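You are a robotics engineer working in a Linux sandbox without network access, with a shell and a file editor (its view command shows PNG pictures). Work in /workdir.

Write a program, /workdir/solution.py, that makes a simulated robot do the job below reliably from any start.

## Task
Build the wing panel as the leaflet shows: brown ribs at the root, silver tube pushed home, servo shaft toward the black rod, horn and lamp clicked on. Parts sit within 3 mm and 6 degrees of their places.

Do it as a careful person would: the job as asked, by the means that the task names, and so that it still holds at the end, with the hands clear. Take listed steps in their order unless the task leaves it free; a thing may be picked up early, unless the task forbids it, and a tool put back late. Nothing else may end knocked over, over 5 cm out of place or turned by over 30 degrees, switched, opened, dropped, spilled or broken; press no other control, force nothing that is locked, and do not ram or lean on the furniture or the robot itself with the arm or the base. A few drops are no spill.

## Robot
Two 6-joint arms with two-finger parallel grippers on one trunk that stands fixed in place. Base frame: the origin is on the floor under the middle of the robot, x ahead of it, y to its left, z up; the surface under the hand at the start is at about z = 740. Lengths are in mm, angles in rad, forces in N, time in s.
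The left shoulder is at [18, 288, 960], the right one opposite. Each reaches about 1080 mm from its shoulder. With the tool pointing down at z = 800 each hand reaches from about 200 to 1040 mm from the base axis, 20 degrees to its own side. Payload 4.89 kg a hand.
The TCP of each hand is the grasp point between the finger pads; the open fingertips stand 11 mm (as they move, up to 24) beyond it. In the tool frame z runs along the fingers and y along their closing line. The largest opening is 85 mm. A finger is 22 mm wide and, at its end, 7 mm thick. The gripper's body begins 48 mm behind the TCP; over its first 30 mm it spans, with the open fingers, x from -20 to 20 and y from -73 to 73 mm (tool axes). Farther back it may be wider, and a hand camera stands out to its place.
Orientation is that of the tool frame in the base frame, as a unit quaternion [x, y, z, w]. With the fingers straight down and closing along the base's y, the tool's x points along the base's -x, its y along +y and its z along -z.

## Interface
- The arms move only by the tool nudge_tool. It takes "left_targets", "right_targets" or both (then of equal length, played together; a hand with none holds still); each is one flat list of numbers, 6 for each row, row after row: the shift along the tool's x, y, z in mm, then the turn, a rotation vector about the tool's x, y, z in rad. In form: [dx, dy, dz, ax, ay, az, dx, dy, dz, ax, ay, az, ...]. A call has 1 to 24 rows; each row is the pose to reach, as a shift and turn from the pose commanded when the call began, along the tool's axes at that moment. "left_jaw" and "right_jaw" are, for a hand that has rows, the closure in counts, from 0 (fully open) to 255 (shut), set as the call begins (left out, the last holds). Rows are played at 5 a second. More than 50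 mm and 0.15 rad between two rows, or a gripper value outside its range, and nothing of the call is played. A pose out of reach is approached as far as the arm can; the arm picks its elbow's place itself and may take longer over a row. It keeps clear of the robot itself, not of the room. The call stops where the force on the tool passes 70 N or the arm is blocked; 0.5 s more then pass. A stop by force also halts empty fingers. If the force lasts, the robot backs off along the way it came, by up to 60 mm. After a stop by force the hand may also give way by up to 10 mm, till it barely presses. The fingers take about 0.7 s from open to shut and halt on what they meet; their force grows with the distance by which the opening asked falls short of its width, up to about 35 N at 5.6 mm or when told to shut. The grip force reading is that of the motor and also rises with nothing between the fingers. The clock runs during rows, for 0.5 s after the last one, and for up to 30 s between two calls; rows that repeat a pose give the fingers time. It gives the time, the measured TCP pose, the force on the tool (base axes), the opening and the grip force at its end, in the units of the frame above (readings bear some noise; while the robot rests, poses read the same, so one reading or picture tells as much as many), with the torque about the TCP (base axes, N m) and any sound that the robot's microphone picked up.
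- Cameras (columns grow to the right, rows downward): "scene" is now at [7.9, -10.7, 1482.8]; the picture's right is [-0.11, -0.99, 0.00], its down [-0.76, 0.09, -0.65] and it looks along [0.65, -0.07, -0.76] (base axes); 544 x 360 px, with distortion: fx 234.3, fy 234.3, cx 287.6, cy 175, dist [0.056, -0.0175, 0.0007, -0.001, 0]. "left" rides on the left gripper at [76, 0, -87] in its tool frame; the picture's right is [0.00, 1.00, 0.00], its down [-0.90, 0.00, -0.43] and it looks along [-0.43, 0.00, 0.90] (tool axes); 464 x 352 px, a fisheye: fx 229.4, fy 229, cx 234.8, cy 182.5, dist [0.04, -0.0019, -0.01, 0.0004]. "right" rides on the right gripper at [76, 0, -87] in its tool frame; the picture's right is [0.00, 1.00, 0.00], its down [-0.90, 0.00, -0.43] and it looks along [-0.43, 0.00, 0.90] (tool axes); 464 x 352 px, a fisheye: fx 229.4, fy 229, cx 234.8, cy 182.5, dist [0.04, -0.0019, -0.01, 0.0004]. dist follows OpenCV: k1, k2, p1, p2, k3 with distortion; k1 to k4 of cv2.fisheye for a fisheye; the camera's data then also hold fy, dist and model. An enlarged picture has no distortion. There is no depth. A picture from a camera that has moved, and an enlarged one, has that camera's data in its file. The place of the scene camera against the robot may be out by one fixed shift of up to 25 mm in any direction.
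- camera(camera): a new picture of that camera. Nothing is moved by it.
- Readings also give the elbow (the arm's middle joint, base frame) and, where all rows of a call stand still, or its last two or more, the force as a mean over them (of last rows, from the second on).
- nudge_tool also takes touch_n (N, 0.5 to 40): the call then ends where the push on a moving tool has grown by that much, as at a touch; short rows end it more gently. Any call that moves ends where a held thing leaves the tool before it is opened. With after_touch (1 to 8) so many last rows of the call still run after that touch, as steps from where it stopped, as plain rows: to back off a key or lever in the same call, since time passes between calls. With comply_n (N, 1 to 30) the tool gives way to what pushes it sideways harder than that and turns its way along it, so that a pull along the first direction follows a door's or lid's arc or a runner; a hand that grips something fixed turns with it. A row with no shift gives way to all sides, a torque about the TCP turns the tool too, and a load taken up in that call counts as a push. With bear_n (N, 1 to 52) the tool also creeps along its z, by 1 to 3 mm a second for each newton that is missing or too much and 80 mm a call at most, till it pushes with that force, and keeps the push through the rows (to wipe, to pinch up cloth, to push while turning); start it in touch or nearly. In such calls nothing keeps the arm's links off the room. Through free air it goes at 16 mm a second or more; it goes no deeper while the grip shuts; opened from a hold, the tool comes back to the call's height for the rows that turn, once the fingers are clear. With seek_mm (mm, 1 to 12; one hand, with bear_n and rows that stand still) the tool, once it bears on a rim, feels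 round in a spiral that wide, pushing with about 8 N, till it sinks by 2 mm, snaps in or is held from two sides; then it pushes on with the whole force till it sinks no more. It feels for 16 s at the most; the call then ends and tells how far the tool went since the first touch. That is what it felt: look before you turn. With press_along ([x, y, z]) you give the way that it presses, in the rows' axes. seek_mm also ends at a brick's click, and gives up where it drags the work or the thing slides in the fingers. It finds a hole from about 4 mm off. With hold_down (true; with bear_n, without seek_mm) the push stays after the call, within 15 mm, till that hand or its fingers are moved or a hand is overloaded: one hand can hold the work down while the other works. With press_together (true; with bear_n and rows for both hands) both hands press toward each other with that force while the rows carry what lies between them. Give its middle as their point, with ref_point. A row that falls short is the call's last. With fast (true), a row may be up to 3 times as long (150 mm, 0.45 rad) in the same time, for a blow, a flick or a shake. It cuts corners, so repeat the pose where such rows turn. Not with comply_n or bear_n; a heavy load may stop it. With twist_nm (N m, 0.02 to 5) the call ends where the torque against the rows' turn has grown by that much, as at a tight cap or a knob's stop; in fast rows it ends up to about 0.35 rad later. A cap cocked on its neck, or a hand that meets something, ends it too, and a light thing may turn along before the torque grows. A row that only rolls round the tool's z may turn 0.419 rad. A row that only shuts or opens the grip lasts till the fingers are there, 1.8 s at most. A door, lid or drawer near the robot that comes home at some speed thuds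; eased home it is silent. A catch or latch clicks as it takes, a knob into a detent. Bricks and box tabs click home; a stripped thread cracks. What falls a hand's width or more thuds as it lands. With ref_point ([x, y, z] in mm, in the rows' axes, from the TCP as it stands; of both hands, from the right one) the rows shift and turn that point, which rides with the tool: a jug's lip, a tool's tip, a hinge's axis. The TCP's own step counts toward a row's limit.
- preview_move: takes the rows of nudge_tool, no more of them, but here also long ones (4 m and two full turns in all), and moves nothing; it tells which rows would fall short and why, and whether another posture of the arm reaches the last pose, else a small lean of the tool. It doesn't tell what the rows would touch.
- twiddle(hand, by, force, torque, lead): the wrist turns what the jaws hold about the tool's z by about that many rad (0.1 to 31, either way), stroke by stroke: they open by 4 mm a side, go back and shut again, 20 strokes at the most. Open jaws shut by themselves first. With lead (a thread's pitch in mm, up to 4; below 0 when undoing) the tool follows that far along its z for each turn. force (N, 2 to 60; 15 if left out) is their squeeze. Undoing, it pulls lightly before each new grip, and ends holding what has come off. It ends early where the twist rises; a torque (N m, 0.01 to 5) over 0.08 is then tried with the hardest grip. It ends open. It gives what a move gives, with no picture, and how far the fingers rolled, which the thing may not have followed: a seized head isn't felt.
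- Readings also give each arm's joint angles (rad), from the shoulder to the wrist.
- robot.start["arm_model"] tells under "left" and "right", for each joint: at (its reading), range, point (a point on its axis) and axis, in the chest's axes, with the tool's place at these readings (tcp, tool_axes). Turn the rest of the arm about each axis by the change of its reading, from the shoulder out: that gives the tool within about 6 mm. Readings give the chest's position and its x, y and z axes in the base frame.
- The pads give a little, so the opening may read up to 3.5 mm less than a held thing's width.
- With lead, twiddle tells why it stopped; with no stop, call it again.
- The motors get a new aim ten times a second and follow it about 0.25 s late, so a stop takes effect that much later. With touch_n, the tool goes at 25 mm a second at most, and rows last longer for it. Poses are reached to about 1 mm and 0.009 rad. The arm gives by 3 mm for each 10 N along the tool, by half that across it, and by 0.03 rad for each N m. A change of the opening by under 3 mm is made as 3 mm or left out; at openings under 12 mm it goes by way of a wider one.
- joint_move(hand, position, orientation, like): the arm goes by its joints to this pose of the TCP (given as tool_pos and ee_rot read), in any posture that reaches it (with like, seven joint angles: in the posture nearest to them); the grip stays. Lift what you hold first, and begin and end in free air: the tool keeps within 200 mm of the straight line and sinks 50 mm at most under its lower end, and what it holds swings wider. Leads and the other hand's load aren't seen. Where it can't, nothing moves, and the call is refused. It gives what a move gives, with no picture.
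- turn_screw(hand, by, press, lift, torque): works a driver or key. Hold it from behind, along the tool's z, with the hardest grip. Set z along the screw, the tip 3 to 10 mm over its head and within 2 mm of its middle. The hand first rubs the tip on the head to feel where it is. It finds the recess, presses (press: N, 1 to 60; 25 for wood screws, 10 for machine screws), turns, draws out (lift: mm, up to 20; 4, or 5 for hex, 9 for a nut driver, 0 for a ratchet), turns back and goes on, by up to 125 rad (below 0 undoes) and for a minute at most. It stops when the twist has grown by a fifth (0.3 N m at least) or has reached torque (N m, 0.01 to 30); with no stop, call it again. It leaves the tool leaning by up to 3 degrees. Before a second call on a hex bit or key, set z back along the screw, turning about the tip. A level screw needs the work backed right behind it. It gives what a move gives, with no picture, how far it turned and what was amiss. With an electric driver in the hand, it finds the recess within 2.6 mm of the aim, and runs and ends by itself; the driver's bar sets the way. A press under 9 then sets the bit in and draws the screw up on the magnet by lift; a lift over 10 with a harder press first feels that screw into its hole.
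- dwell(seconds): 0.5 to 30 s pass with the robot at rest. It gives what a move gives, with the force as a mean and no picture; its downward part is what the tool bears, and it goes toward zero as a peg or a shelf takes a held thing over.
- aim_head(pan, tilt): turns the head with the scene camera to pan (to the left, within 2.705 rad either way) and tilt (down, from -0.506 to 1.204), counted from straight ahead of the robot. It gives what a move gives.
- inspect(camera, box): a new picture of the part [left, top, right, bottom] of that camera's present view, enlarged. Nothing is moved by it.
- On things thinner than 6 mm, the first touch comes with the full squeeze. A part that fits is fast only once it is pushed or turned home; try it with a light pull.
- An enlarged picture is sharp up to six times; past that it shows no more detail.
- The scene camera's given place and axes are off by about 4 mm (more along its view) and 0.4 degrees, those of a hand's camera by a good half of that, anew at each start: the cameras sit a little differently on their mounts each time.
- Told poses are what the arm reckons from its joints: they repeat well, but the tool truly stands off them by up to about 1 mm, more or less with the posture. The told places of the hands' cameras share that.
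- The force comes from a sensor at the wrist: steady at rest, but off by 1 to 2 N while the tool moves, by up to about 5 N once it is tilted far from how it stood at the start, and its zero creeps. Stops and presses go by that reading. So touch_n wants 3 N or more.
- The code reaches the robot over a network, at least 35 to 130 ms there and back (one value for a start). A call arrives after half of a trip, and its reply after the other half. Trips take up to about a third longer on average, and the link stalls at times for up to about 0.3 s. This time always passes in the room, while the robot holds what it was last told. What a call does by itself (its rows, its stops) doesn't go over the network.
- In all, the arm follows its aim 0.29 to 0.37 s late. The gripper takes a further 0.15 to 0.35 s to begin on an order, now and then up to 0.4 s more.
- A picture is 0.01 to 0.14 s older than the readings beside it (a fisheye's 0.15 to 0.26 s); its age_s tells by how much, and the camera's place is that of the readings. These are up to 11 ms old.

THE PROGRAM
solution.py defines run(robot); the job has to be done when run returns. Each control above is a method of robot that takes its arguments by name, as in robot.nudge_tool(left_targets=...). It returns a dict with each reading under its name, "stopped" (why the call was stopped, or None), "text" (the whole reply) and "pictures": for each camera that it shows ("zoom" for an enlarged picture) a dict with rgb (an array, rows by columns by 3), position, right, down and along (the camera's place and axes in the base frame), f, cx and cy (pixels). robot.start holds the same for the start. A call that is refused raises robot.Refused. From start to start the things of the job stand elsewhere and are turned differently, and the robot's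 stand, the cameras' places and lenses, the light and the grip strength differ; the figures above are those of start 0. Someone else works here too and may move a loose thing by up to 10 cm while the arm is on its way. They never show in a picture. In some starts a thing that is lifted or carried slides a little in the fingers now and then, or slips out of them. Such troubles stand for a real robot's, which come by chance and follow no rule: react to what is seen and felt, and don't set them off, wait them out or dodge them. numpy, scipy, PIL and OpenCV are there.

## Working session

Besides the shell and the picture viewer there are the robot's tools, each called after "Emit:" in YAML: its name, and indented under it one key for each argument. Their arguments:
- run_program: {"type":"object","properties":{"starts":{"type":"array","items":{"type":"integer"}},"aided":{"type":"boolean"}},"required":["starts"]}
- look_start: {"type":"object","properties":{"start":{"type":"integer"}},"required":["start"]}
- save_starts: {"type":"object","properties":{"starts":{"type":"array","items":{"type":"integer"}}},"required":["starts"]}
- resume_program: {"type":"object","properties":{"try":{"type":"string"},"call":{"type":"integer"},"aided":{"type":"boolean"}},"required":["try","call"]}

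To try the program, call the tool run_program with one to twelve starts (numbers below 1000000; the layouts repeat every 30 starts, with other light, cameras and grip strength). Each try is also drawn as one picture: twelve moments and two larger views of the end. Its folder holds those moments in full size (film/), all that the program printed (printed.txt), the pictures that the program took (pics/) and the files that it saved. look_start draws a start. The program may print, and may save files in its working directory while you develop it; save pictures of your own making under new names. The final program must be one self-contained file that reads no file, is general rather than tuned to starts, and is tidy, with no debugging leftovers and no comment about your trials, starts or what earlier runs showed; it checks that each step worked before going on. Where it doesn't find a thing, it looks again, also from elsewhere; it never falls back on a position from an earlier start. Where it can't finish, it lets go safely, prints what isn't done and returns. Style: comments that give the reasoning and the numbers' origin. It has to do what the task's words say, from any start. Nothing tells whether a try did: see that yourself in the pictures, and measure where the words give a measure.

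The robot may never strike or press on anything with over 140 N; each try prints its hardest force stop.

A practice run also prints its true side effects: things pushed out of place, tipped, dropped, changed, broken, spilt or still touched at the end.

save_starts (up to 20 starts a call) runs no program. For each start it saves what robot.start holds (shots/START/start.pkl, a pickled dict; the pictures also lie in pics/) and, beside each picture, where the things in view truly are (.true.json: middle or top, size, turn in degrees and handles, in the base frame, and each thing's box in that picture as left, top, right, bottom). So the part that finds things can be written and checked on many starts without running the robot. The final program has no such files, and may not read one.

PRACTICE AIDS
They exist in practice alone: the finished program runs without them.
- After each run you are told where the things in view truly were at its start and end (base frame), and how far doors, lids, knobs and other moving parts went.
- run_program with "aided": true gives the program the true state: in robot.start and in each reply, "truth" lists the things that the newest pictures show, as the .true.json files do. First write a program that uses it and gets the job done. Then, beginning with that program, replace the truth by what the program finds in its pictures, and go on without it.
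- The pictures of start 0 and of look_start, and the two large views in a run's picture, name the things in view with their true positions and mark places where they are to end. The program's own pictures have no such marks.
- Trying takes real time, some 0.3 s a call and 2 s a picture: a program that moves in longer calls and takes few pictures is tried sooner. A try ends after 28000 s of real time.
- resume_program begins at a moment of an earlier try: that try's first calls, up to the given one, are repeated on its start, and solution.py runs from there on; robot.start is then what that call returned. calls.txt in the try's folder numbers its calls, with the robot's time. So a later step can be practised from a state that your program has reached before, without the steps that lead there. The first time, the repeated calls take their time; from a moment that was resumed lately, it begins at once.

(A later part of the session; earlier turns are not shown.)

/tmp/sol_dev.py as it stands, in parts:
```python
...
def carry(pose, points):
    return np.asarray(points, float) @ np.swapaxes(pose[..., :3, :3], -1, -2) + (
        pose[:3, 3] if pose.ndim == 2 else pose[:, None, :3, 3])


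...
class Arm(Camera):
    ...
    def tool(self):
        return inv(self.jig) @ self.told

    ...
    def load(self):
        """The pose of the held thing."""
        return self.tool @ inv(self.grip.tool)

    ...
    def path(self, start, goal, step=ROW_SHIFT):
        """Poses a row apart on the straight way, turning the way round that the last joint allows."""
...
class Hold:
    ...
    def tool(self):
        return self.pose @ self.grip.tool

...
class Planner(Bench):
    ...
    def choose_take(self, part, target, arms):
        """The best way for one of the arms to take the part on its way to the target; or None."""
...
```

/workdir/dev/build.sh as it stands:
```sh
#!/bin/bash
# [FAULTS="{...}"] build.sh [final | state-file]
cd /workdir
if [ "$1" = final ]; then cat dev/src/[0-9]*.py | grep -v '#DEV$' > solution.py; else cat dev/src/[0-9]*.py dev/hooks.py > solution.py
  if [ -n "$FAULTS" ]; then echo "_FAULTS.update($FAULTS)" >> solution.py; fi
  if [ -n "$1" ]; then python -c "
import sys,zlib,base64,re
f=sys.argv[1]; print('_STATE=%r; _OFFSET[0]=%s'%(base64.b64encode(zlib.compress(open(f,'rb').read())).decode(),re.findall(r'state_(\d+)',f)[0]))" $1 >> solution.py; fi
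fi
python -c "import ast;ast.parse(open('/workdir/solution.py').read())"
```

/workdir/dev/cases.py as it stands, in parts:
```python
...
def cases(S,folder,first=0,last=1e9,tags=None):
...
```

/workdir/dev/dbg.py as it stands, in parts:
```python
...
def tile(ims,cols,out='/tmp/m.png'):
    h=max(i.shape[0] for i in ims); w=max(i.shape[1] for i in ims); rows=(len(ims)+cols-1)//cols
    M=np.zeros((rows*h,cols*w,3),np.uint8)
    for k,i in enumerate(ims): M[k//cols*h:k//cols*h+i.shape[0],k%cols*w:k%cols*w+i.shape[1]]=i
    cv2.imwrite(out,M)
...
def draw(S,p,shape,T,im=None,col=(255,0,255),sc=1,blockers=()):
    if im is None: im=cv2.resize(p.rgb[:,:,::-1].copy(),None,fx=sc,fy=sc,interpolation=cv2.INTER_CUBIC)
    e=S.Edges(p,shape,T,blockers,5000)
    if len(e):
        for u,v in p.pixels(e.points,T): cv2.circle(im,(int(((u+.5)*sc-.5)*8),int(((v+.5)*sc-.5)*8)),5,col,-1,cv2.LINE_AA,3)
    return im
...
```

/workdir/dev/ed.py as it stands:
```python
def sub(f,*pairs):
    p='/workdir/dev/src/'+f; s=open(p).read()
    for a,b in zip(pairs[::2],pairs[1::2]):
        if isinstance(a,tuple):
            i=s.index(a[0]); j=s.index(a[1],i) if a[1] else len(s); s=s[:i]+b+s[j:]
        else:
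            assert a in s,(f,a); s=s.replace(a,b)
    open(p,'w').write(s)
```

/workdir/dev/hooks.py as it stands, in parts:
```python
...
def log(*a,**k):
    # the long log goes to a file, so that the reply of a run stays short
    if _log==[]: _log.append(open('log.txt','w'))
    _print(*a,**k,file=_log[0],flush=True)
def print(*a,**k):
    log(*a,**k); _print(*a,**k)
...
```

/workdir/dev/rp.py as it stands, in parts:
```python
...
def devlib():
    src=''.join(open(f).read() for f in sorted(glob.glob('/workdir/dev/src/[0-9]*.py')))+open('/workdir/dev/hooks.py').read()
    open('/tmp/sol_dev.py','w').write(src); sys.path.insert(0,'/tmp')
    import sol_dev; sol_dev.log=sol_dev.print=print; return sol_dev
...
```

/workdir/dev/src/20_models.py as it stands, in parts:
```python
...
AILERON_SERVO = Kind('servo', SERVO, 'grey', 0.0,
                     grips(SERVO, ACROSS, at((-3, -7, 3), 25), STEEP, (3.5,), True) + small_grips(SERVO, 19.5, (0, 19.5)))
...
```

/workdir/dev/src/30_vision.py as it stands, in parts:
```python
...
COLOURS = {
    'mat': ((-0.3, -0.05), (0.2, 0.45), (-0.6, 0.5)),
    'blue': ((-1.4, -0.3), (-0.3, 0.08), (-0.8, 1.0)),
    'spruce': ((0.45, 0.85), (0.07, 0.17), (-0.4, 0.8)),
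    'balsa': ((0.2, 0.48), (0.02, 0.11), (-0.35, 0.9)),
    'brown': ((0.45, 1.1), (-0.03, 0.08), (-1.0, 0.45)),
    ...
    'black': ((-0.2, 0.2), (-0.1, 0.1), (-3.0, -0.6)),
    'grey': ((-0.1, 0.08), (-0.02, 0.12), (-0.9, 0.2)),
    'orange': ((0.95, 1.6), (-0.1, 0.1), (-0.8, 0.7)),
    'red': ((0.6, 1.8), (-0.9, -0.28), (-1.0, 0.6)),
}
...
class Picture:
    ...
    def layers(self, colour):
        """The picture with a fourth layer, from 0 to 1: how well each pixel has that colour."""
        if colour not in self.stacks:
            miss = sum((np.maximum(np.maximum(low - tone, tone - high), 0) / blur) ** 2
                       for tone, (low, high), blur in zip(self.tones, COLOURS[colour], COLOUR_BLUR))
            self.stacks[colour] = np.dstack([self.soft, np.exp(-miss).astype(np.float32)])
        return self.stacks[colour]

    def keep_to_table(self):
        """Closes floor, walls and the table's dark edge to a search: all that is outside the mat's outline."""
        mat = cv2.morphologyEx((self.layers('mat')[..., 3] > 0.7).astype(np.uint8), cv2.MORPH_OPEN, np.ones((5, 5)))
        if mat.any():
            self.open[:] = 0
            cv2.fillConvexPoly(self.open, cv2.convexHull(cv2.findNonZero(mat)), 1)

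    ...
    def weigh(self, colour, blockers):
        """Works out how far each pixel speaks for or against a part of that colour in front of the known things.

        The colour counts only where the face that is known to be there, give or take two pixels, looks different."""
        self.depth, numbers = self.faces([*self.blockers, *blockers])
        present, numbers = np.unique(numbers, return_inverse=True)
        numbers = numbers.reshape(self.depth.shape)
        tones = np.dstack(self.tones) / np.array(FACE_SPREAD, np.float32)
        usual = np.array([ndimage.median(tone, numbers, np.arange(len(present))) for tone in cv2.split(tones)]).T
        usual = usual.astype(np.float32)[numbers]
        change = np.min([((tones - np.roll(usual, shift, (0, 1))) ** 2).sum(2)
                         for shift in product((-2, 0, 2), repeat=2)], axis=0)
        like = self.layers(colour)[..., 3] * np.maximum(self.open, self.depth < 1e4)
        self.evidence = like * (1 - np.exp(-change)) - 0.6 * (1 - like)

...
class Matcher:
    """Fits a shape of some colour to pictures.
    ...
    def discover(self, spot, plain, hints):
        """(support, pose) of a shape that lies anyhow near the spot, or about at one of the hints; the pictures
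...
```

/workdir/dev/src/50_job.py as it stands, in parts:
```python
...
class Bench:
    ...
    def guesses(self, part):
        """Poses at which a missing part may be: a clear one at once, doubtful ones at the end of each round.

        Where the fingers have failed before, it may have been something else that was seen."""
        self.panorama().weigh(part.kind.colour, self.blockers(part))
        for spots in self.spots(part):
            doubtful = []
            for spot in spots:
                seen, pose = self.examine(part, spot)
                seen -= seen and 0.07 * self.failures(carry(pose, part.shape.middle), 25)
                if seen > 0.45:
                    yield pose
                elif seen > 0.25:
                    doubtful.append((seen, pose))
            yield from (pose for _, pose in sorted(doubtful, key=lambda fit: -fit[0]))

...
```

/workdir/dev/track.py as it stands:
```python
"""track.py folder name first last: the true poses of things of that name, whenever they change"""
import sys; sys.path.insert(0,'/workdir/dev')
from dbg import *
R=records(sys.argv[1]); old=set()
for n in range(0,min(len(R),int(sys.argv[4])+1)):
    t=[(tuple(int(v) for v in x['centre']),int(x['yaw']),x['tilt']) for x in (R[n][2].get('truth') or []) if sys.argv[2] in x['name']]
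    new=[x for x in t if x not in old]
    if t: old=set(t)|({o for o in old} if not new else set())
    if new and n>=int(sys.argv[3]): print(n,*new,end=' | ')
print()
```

```bash
cd /workdir && cat > /tmp/t4.py <<'E'
import sys,time; sys.path.insert(0,'/workdir/dev')
from cases import *
S=devlib(); S.show=lambda *a:None; S.log=lambda *a:None
S.COLOURS['neutral']=((-0.1,0.16),(-0.04,0.12),(-0.9,2.0))
for tag,ps,items,extra in cases(S,'runs/024_start6',750,880,['discover']):
    sh,old,bl=items[0]; colour,spot=extra[:2]; ps=ps[1:]; out=[]
    for c in ('grey','neutral'):
      for keep in (1,0):
        for p in ps:
            p.open[:]=1
            if keep: p.keep_to_table()
            p.weigh(c,bl)
        m=S.Matcher(ps,sh,colour,bl); seen,pose=m.discover(spot,S.AILERON_SERVO.plain,[])
        out.append('%.2f %s'%(seen,'' if pose is None else (S.carry(pose,sh.middle).round().astype(int).tolist(),pose[:3,2].round(1).tolist())))
    print(ps[-1].call,*out,sep=' | ')
b=load(S,'runs/024_start6',716); seat=next(s for s in b.seats if s.name=='servo'); part=next(t for t in b.things if t.kind is seat.kind)
tag,ps,items,extra=next(cases(S,'runs/024_start6',760,760,['sight'])); part.pose=items[0][1]
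t=time.time(); take=b.choose_take(part,seat.target,b.arms); print(time.time()-t, take and (take.cost,take.grip.width,take.tool[:3,2]))
E
python /tmp/t4.py
```

```text
756 | 0.47 ([-190, -231, 17], [-0.9, -0.4, 0.1]) | 0.28 ([-188, -234, 10], [-0.7, -0.5, -0.4]) | 0.47 ([-190, -231, 17], [-0.9, -0.3, 0.1]) | 0.16 ([-258, -184, 45], [-0.8, 0.1, -0.5])
788 | 0.31 ([-189, -232, 14], [-0.9, -0.4, -0.1]) | 0.31 ([-188, -234, 10], [-0.8, -0.5, -0.3]) | 0.50 ([-190, -231, 16], [-0.9, -0.3, 0.1]) | 0.23 ([-239, -183, 45], [0.7, 0.5, -0.6])
796 | 0.22 ([32, -164, 50], [0.3, -0.5, 0.8]) | 0.22 ([32, -164, 50], [0.3, -0.5, 0.8]) | 0.31 ([-44, -216, 24], [-0.9, -0.2, -0.3]) | 0.30 ([-52, -204, 30], [-0.8, -0.2, -0.6])
804 | 0.20 ([43, -111, 24], [1.0, -0.0, 0.1]) | 0.20 ([43, -111, 24], [1.0, -0.0, 0.1]) | 0.23 ([39, -114, 34], [1.0, 0.1, 0.2]) | 0.23 ([39, -114, 34], [1.0, 0.1, 0.2])
812 | 0.47 ([-190, -231, 15], [-0.9, -0.3, 0.1]) | 0.28 ([-188, -229, 15], [-0.3, 0.8, -0.5]) | 0.47 ([-190, -232, 17], [-0.9, -0.3, 0.1]) | 0.46 ([-189, -231, 15], [-0.9, -0.3, 0.1])
852 | 0.00  | 0.26 ([-237, -225, 12], [-0.9, -0.4, -0.2]) | 0.00  | 0.16 ([-302, -178, 29], [0.6, -0.2, -0.8])
860 | 0.21 ([36, -162, 42], [0.9, 0.2, -0.4]) | 0.21 ([34, -163, 47], [0.3, -0.6, 0.8]) | 0.26 ([-57, -207, 25], [-0.3, -0.1, -0.9]) | 0.28 ([-53, -210, 24], [-0.8, -0.2, -0.6])
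868 | 0.16 ([43, -117, 27], [1.0, 0.0, 0.2]) | 0.16 ([43, -117, 27], [1.0, 0.0, 0.2]) | 0.16 ([39, -108, 28], [0.6, 0.8, 0.0]) | 0.16 ([39, -108, 28], [0.6, 0.8, 0.0])
876 | 0.00  | 0.20 ([-235, -225, 13], [-0.5, -0.5, -0.7]) | 0.00  | 0.17 ([-307, -182, 38], [0.6, 0.1, -0.8])
3.9376635551452637 (3.286703409460742, 34.4, array([ 0.04, -0.41, -0.91]))
```

```bash
cd /workdir && python - <<'E'
import sys; sys.path.insert(0,'dev')
from ed import sub
sub('30_vision.py',
"    'grey': ((-0.1, 0.08), (-0.02, 0.12), (-0.9, 0.2)),\n",
"    'grey': ((-0.1, 0.08), (-0.02, 0.12), (-0.9, 0.2)),\n    'neutral': ((-0.1, 0.16), (-0.04, 0.12), (-0.9, 2.0)),  # the grey servo together with its white label\n",
"        like = self.layers(colour)[..., 3] * np.maximum(self.open, self.depth < 1e4)",
"        like = self.layers('neutral' if colour == 'grey' else colour)[..., 3] * np.maximum(self.open, self.depth < 1e4)")
sub('50_job.py',"if seen > 0.45:","if seen > 0.42:")
E
FAULTS="{'all':0.4,'seed':1}" dev/build.sh
```

```text
(no output)
```

Emit:
run_program:
  starts: [2,7,11]
  aided: true

```text
start 2: the program ran to its end; ended at 1678 s after 1219 calls; force stops 0; side effects: none; picture: runs/025_start2/film.png
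truly, at the start (base frame, mm): spruce spar middle [494.0, -50.0, 757.0], turned -90.0 degrees; spruce spar middle [528.0, -50.0, 757.0], turned -90.0 degrees; spruce spar middle [562.0, -50.0, 757.0], turned -90.0 degrees; plywood rib middle [743.0, -448.0, 759.0], turned -84.0 degrees; plywood rib middle [733.0, -359.0, 759.0], turned -84.0 degrees; plywood rib middle [750.0, -508.0, 759.0], turned -84.0 degrees; balsa rib middle [730.0, -329.0, 759.0], turned -84.0 degrees; balsa rib middle [740.0, -418.0, 759.0], turned -84.0 degrees; balsa rib middle [747.0, -478.0, 759.0], turned -84.0 degrees; balsa rib middle [737.0, -389.0, 759.0], turned -84.0 degrees; white wing tip middle [549.0, -458.0, 757.0], turned -144.0 degrees; carbon rod middle [679.0, 343.0, 757.0], turned 0.0 degrees; aluminium joiner tube middle [679.0, 307.0, 758.0], turned 0.0 degrees; trailing edge strip middle [680.0, 386.0, 756.0], turned 0.0 degrees; servo mount middle [794.0, 193.0, 747.0], turned -23.0 degrees; aileron servo middle [657.0, 233.0, 757.0], turned 7.0 degrees
truly, at the end (base frame, mm): spruce spar middle [728.0, -49.0, 787.0], turned -90.0 degrees; spruce spar middle [668.0, -49.0, 795.0], turned -90.0 degrees; spruce spar middle [668.0, -48.0, 773.0], turned -90.0 degrees; plywood rib middle [693.0, 70.0, 784.0], turned -90.0 degrees; plywood rib middle [693.0, 115.0, 784.0], turned -90.0 degrees; plywood rib middle [693.0, 25.0, 784.0], turned -90.0 degrees; balsa rib middle [693.0, -20.0, 784.0], turned -90.0 degrees; balsa rib middle [693.0, -135.0, 784.0], turned -90.0 degrees; balsa rib middle [693.0, -175.0, 784.0], turned -90.0 degrees; balsa rib middle [693.0, -65.0, 784.0], turned -90.0 degrees; white wing tip middle [693.0, -221.0, 787.0], turned -90.0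 degrees; carbon rod middle [621.0, -21.0, 788.0], turned -90.0 degrees; aluminium joiner tube middle [690.0, 75.0, 783.0], turned 90.0 degrees; trailing edge strip middle [791.0, -42.0, 772.0], turned -90.0 degrees; servo mount middle [697.0, -101.0, 793.0], turned -90.0 degrees; aileron servo middle [697.0, -101.0, 797.0], turned 0.0 degrees
rib 1: the brown rib slipped out of the fingers
rib 4: the balsa rib slipped out of the fingers
rib 5: the balsa rib slipped out of the fingers
rib 6: the balsa rib slipped out of the fingers
wing tip: the wing tip slipped out of the fingers
trailing edge: the trailing edge slipped out of the fingers
black rod: the black rod slipped out of the fingers
silver tube: the silver tube slipped out of the fingers
lamp: the lamp slipped out of the fingers
horn: the horn slipped out of the fingers
horn: the horn does not go home
FAILED the horn could not be fitted
Not done: horn.
OFF: ['black rod [-0.8, 26.7, 0.3]', 'servo mount [-1.3, -2.2, 0.4]', 'servo [-1.3, -2.2, 0.8]']

start 7: the program ran to its end; ended at 7887 s after 4756 calls; force stops 0; side effects: none; picture: runs/025_start7/film.png
truly, at the start (base frame, mm): spruce spar middle [490.0, -26.0, 757.0], turned -95.0 degrees; spruce spar middle [523.0, -28.0, 757.0], turned -95.0 degrees; spruce spar middle [557.0, -31.0, 757.0], turned -95.0 degrees; plywood rib middle [832.0, -376.0, 759.0], turned -91.0 degrees; plywood rib middle [834.0, -286.0, 759.0], turned -91.0 degrees; plywood rib middle [831.0, -436.0, 759.0], turned -91.0 degrees; balsa rib middle [834.0, -256.0, 759.0], turned -91.0 degrees; balsa rib middle [833.0, -346.0, 759.0], turned -91.0 degrees; balsa rib middle [832.0, -406.0, 759.0], turned -91.0 degrees; balsa rib middle [833.0,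 -316.0, 759.0], turned -91.0 degrees; white wing tip middle [634.0, -368.0, 757.0], turned 144.0 degrees; carbon rod middle [705.0, 423.0, 757.0], turned 4.0 degrees; aluminium joiner tube middle [708.0, 388.0, 758.0], turned 4.0 degrees; trailing edge strip middle [703.0, 467.0, 756.0], turned 4.0 degrees; servo mount middle [754.0, 276.0, 747.0], turned -30.0 degrees; aileron servo middle [666.0, 252.0, 757.0], turned -19.0 degrees
truly, at the end (base frame, mm): spruce spar middle [728.0, 1.0, 787.0], turned 90.0 degrees; spruce spar middle [667.0, 1.0, 796.0], turned 90.0 degrees; spruce spar middle [668.0, 1.0, 773.0], turned -90.0 degrees; plywood rib middle [692.0, 120.0, 784.0], turned -90.0 degrees; plywood rib middle [692.0, 165.0, 784.0], turned -90.0 degrees; plywood rib middle [783.0, -435.0, 753.0], turned -101.0 degrees; balsa rib middle [634.0, 30.0, 782.0], turned -90.0 degrees; balsa rib middle [798.0, -346.0, 754.0], turned -121.0 degrees; balsa rib middle [771.0, -371.0, 753.0], turned -101.0 degrees; balsa rib middle [808.0, -324.0, 759.0], turned -101.0 degrees; white wing tip middle [693.0, -172.0, 787.0], turned -90.0 degrees; carbon rod middle [608.0, 0.0, 786.0], turned -85.0 degrees; aluminium joiner tube middle [778.0, 389.0, 758.0], turned 16.0 degrees; trailing edge strip middle [791.0, -53.0, 772.0], turned -90.0 degrees; servo mount middle [697.0, -50.0, 794.0], turned -90.0 degrees; aileron servo middle [698.0, -50.0, 798.0], turned 0.0 degrees
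6 could not be fitted
rib 7: the balsa rib slipped out of the fingers
rib 7: the fingers met something on their way to the balsa rib
rib 7: the fingers met something on their way to the balsa rib
rib 7: the fingers met something on their way to the balsa rib
rib 7: the fingers met something on their way to the balsa rib
rib 7: the fingers met something on their way to the balsa rib
rib 7: the fingers met something on their way to the balsa rib
rib 7: the fingers met something on their way to the balsa rib
rib 7: the fingers met something on their way to the balsa rib
FAILED the rib 7 could not be fitted
wing tip: the wing tip slipped out of the fingers
wing tip: the fingers cannot get at the wing tip
front top spar: the front top spar does not go home
rear top spar: the spar slipped out of the fingers
black rod: the fingers did not close on the black rod
black rod: the black rod does not go home
black rod: the black rod does not go home
black rod: the black rod does not go home
black rod: the black rod does not go home
black rod: the black rod does not go home
black rod: the black rod does not go home
FAILED the black rod could not be fitted
silver tube: the silver tube slipped out of the fingers
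silver tube: the fingers met something on their way to the silver tube
silver tube: the fingers met something on their way to the silver tube
silver tube: the fingers met something on their way to the silver tube
silver tube: the fingers met something on their way to the silver tube
silver tube: the fingers met something on their way to the silver tube
silver tube: the fingers met something on their way to the silver tube
silver tube: the fingers met something on their way to the silver tube
silver tube: the fingers met something on their way to the silver tube
silver tube: the fingers met something on their way to the silver tube
FAILED the silver tube could not be fitted
servo: the servo slipped out of the fingers
servo: the fingers cannot get at the servo
servo: the servo was not found
horn: the horn slipped out of the fingers
Not done: rib 3, rib 5, rib 6, rib 7, black rod, silver tube.
OFF: ['rib 1 [-2.3, -0.1, 0.2]', 'rib 2 [-2.2, -0.1, 0.3]', 'rib 3 [-2.2, 44.9, 0.3]', 'rib 4 [-60.2, -0.1, -1.7]', 'rib 5 [-60.2, 44.9, -1.7]', 'rib 6 [-60.2, 114.9, -1.6]', 'rib 7 [-60.1, 154.9, -1.6]', 'front top spar [-2.2, -0.5, 1.3]', 'trailing edge [-0.8, -61.1, -0.8]', 'black rod [-15.2, -1.5, -1.9]', 'silver tube [86.8, 263.9, -25.7]', 'servo mount [-1.8, -0.1, 1.4]']

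start 11: the program ran to its end; ended at 2056 s after 1367 calls; force stops 0; side effects: none; picture: runs/025_start11/film.png
truly, at the start (base frame, mm): spruce spar middle [535.0, 39.0, 757.0], turned -84.0 degrees; spruce spar middle [568.0, 43.0, 757.0], turned -84.0 degrees; spruce spar middle [602.0, 46.0, 757.0], turned -84.0 degrees; plywood rib middle [780.0, -385.0, 759.0], turned -115.0 degrees; plywood rib middle [819.0, -304.0, 759.0], turned -115.0 degrees; plywood rib middle [755.0, -439.0, 759.0], turned -115.0 degrees; balsa rib middle [831.0, -277.0, 759.0], turned -115.0 degrees; balsa rib middle [793.0, -358.0, 759.0], turned -115.0 degrees; balsa rib middle [767.0, -412.0, 759.0], turned -115.0 degrees; balsa rib middle [806.0, -331.0, 759.0], turned -115.0 degrees; white wing tip middle [610.0, -358.0, 757.0], turned -26.0 degrees; carbon rod middle [718.0, 421.0, 757.0], turned -11.0 degrees; aluminium joiner tube middle [711.0, 386.0, 758.0], turned -11.0 degrees; trailing edge strip middle [727.0, 463.0, 756.0], turned -11.0 degrees; servo mount middle [805.0, 286.0, 747.0], turned 100.0 degrees; aileron servo middle [724.0, 286.0, 757.0], turned 76.0 degrees
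truly, at the end (base frame, mm): spruce spar middle [778.0, 0.0, 787.0], turned -90.0 degrees; spruce spar middle [718.0, 1.0, 795.0], turned -90.0 degrees; spruce spar middle [718.0, 2.0, 773.0], turned 90.0 degrees; plywood rib middle [743.0, 120.0, 784.0], turned -90.0 degrees; plywood rib middle [743.0, 165.0, 784.0], turned -90.0 degrees; plywood rib middle [743.0, 75.0, 784.0], turned -90.0 degrees; balsa rib middle [743.0, 30.0, 784.0], turned -90.0 degrees; balsa rib middle [743.0, -85.0, 784.0], turned -90.0 degrees; balsa rib middle [743.0, -125.0, 784.0], turned -90.0 degrees; balsa rib middle [743.0, -15.0, 784.0], turned -90.0 degrees; white wing tip middle [742.0, -172.0, 787.0], turned -90.0 degrees; carbon rod middle [672.0, 2.0, 788.0], turned -90.0 degrees; aluminium joiner tube middle [739.0, 125.0, 783.0], turned -90.0 degrees; trailing edge strip middle [841.0, 8.0, 772.0], turned 90.0 degrees; servo mount middle [748.0, -50.0, 793.0], turned -90.0 degrees; aileron servo middle [748.0, -50.0, 797.0], turned 0.0 degrees
lower spar: the spar slipped out of the fingers
rib 1: the brown rib slipped out of the fingers
rib 2: the brown rib slipped out of the fingers
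rib 6: the balsa rib slipped out of the fingers
wing tip: the wing tip slipped out of the fingers
front top spar: the spar slipped out of the fingers
trailing edge: the trailing edge slipped out of the fingers
black rod: the black rod slipped out of the fingers
servo mount: the servo mount slipped out of the fingers
lamp: the lamp slipped out of the fingers
lamp: the lamp is not seen in the fingers
horn: the horn slipped out of the fingers
horn: the fingers cannot get at the horn
horn: the fingers cannot get at the horn
horn: the fingers cannot get at the horn
horn: the fingers cannot get at the horn
horn: the fingers met something on their way to the horn
FAILED the horn could not be fitted
Not done: horn.
OFF: ['silver tube [-2.0, 0.2, -1.0]']
```

```bash
cd /workdir; cat > dev/lg.sh <<'E'
#!/bin/bash
# lg.sh folder from-seat [to-seat] : the short log of a part of a run
awk -v a="== $2" -v b="== $3" 'index($0,a)==1{p=1} p&&b!="== "&&index($0,b)==1{exit} p' runs/$1/log.txt | grep -v "^     near\|^     fits\|ways\|lengthwise\|spots" | sed 's/array//g; s/  */ /g; s/stopped in row \([0-9]*\).*/stop/; s/ jig \[.*\] call/ call/; s/\[ /[/g; s/ \]/]/g' | cut -c1-135
E
chmod +x dev/lg.sh; dev/lg.sh 025_start2 "black rod" "silver"; python dev/track.py runs/025_start2 rod 700 1000 | cut -c1-500; dev/lg.sh 025_start11 "trailing" "black";  python dev/track.py runs/025_start11 trailing 600 900 | cut -c1-700
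```

```text
== black rod call 577 t 758.3
 sight [1.21 0.34 -0.02 0. -0.01 -0.35] 0.43
 grasp left [6.5 -0. 3.] dir [0. 0. -1.] w 6.0 lean 0.0 roll -0.1 cost 0.0 call 588
 closed 5.7 miss [0.24 -0.01 0.18 -0.23 -0.02 -0.06] force [-0.3, 0.1, 0.5]
 INJECT
 DROP at [-30.54 -67.01 102.05 0.22 -0.11 112.39] width 0.0 call 598
black rod: the black rod slipped out of the fingers
 discover [-13. 53. 15.] 0.55 (([-33.82, 35.4 , 49.08]), ([0.63, -0.73, 0.26]), ([-0.17, 0.2 , 0.96])) call 614
 sight [27.11 -0.22 -7.41 -0.03 -0.01 -0.11] 0.51
 grasp left [51.5 0. 3.] dir [0.2 0. -0.98] w 6.0 lean 0.07 roll -0.68 cost 0.6 call 625
 closed 5.7 miss [-0.82 0.04 -0.18 0.11 0.18 -0.08] force [-0.7, 0.2, 0.4]
 held [0.06 -0.3 6.83 -0. -0.07 0.29] 0.56 call 636
 held [-0.14 -0.12 0.08 0.01 0.02 -0.07] 0.5 call 639
 feel [0. 0.] [-0.36 0.23 -2.53 0.07 -0.1 0.08] [-1.3, -0.1, 2.4] None
 placed [0.11 0.21 -0.04 -0. -0. -0.11] 0.58
704 ((621, -22, 788), -90, 15) | 705 ((622, -22, 788), -90, 15) | 758 ((621, -22, 788), -90, 15) | 
== trailing edge call 567 t 789.8
 sight [-0.84 -0.71 -0.01 -0. -0.02 -0.05] 0.78
 grasp left [-44.5 0. 2.] dir [0. 0. -1.] w 25.0 lean 0.0 roll -0.49 cost 0.1 call 578
 closed 25.1 miss [-0.01 -0.32 -0.2 -0.1 -0.07 -0.05] force [0.8, 0.9, 0.2]
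 INJECT
 DROP at [33.25 211.63 88.15 0.13 0.09 -25.57] width 0.0 call 587
trailing edge: the trailing edge slipped out of the fingers
 discover [-5. 280. 15.] 0.79 (([15.38, 275.16, 19.25]), ([-1. , 0.09, 0.01]), ([-0.03, -0.26, -0.97])) call 603
 sight [0.51 -0.05 -0.05 -0. -0. -0.02] 0.76
 grasp left [0. 0. 2.] dir [-0. 0. 1.] w 25.0 lean 0.27 roll -0.42 cost 1.4 call 614
 closed 25.1 miss [-0.4 0.08 -0.43 0.03 -0.03 0.16] force [1.0, 0.5, 0.4]
 meeting [-1.03 -1.33 1.05 1.04 0.07 0.13] 0.64
 grasp right [-44.5 0. 2.] dir [-0.2 0. -0.98] w 25.0 lean 1.47 roll -2.01 cost 0.9 call 631
 closed 25.1 miss [0.28 -0.21 0.14 -0.02 0.02 0.22] force [3.7, 3.0, 2.7]
 held [1.14 -0.02 -3.26 3.06 0.98 0.07] 0.79 call 648
 held [0.31 0.17 0.34 0. 0.02 0.02] 0.8 call 651
 feel [0. 0.] [0.11 0.59 0.82 0.06 -0.13 -0.21] [-0.7, 0.1, 1.5] stop
 placed [0.02 0.67 0.26 0.04 0.04 -0.07] 0.74
618 ((734, 440, 785), -5, 11) | 619 ((734, 441, 845), -5, 11) | 621 ((472, -3, 953), 93, 84) | 622 ((472, -3, 953), 92, 85) | 624 ((472, -2, 953), 92, 84) | 626 ((472, -2, 953), 92, 85) | 627 ((472, -2, 953), 92, 84) | 631 ((472, -2, 953), 92, 85) | 632 ((472, -2, 953), 92, 84) | 633 ((472, -3, 953), 92, 85) | 634 ((472, -2, 953), 92, 85) | 635 ((472, -2, 953), 91, 85) | 637 ((471, -2, 953), 91, 85) | 638 ((472, -2, 953), 91, 85) | 642 ((563, 14, 866), 31, 144) | 643 ((667, 7, 858), 90, 177) | 644 ((839, 7, 859), 90, 177) | 645 ((839, 7, 804), 90, 177) | 646 ((839, 7, 799), 90, 177) | 648 ((839, 7, 798), 90, 177) | 649 ((841, 8, 786), 90, 174) | 652 ((841, 8, 782), 90, 174) | 653 ((841, 8, 7
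```

```bash
cd /workdir && cat > /tmp/t5.py <<'E'
import sys,time; sys.path.insert(0,'/workdir/dev')
from cases import *
S=devlib(); ims=[]
for d,a,b in (('runs/024_start6',474,484),('runs/025_start2',615,625)):
  for tag,ps,items,extra in cases(S,d,a,b,['sight']):
    sh,T,bl=items[0]
    for p in ps:
        im=draw(S,p,sh,extra[1],None,(0,255,255),.7,bl); im=draw(S,p,sh,T,im,(255,0,255),.7,bl); ims.append(im)
        ims.append(cv2.resize(p.rgb[:,:,::-1],None,fx=.7,fy=.7,interpolation=cv2.INTER_AREA))
tile(ims,4)
E
python /tmp/t5.py && echo ok
```

```text
ok
```

View /tmp/m.png

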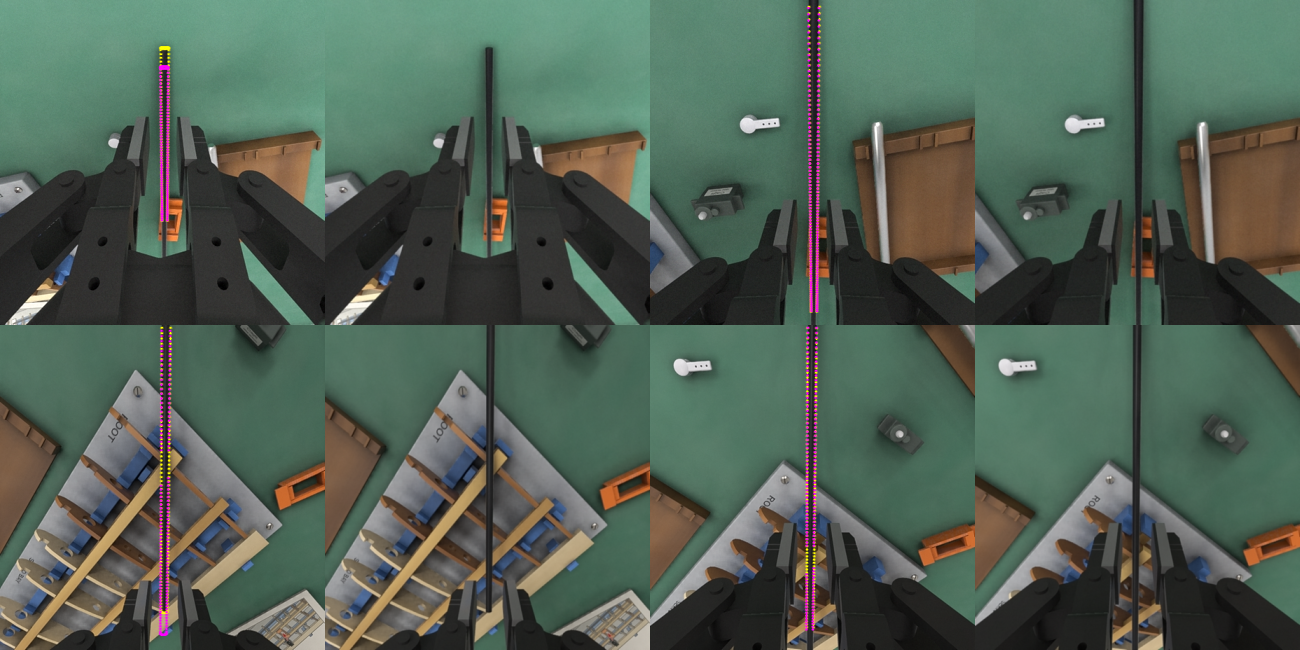

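```bash
cd /workdir && ls && ls dev dev/src runs | head -100 && wc -l dev/src/* && cat dev/build.sh
```

```text
dev
pics
runs
shots
solution.py
start0
dev:
build.sh
cases.py
changes.py
dbg.py
disc.py
ed.py
fars.py
hooks.py
lg.sh
m_jig.py
m_parts.py
m_parts2.py
m_parts3.py
mont.py
parfit.py
rp.py
src
src_v2
track.py
v1.py
xlib.py

dev/src:
10_geometry.py
20_models.py
30_vision.py
40_robot.py
50_job.py
55_plan.py
60_build.py

runs:
002_start1
003_start0
004_start0
005_start0
006_start0
007_start0
008_start0
009_start0
010_start0
010_start10
010_start14
010_start17
010_start18
010_start6
011_start12
012_start0
012_start12
013_start0
013_start12
014_start6
015_start0
015_start6
016_start0
017_start0
018_start0
018_start6
019_start0
019_start12
020_start1
020_start2
020_start3
020_start4
020_start5
020_start8
021_start1
021_start8
022_start12
022_start17
022_start5
022_start8
023_start12
023_start17
023_start5
023_start9
024_start0
024_start10
024_start3
024_start6
025_start11
025_start2
025_start7
   203 dev/src/10_geometry.py
   270 dev/src/20_models.py
   468 dev/src/30_vision.py
   272 dev/src/40_robot.py
   279 dev/src/50_job.py
   201 dev/src/55_plan.py
   448 dev/src/60_build.py
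  2141 total
#!/bin/bash
# [FAULTS="{...}"] build.sh [final | state-file]
cd /workdir
if [ "$1" = final ]; then cat dev/src/[0-9]*.py | grep -v '#DEV$' > solution.py; else cat dev/src/[0-9]*.py dev/hooks.py > solution.py
  if [ -n "$FAULTS" ]; then echo "_FAULTS.update($FAULTS)" >> solution.py; fi
  if [ -n "$1" ]; then python -c "
import sys,zlib,base64,re
f=sys.argv[1]; print('_STATE=%r; _OFFSET[0]=%s'%(base64.b64encode(zlib.compress(open(f,'rb').read())).decode(),re.findall(r'state_(\d+)',f)[0]))" $1 >> solution.py; fi
fi
python -c "import ast;ast.parse(open('/workdir/solution.py').read())"
```

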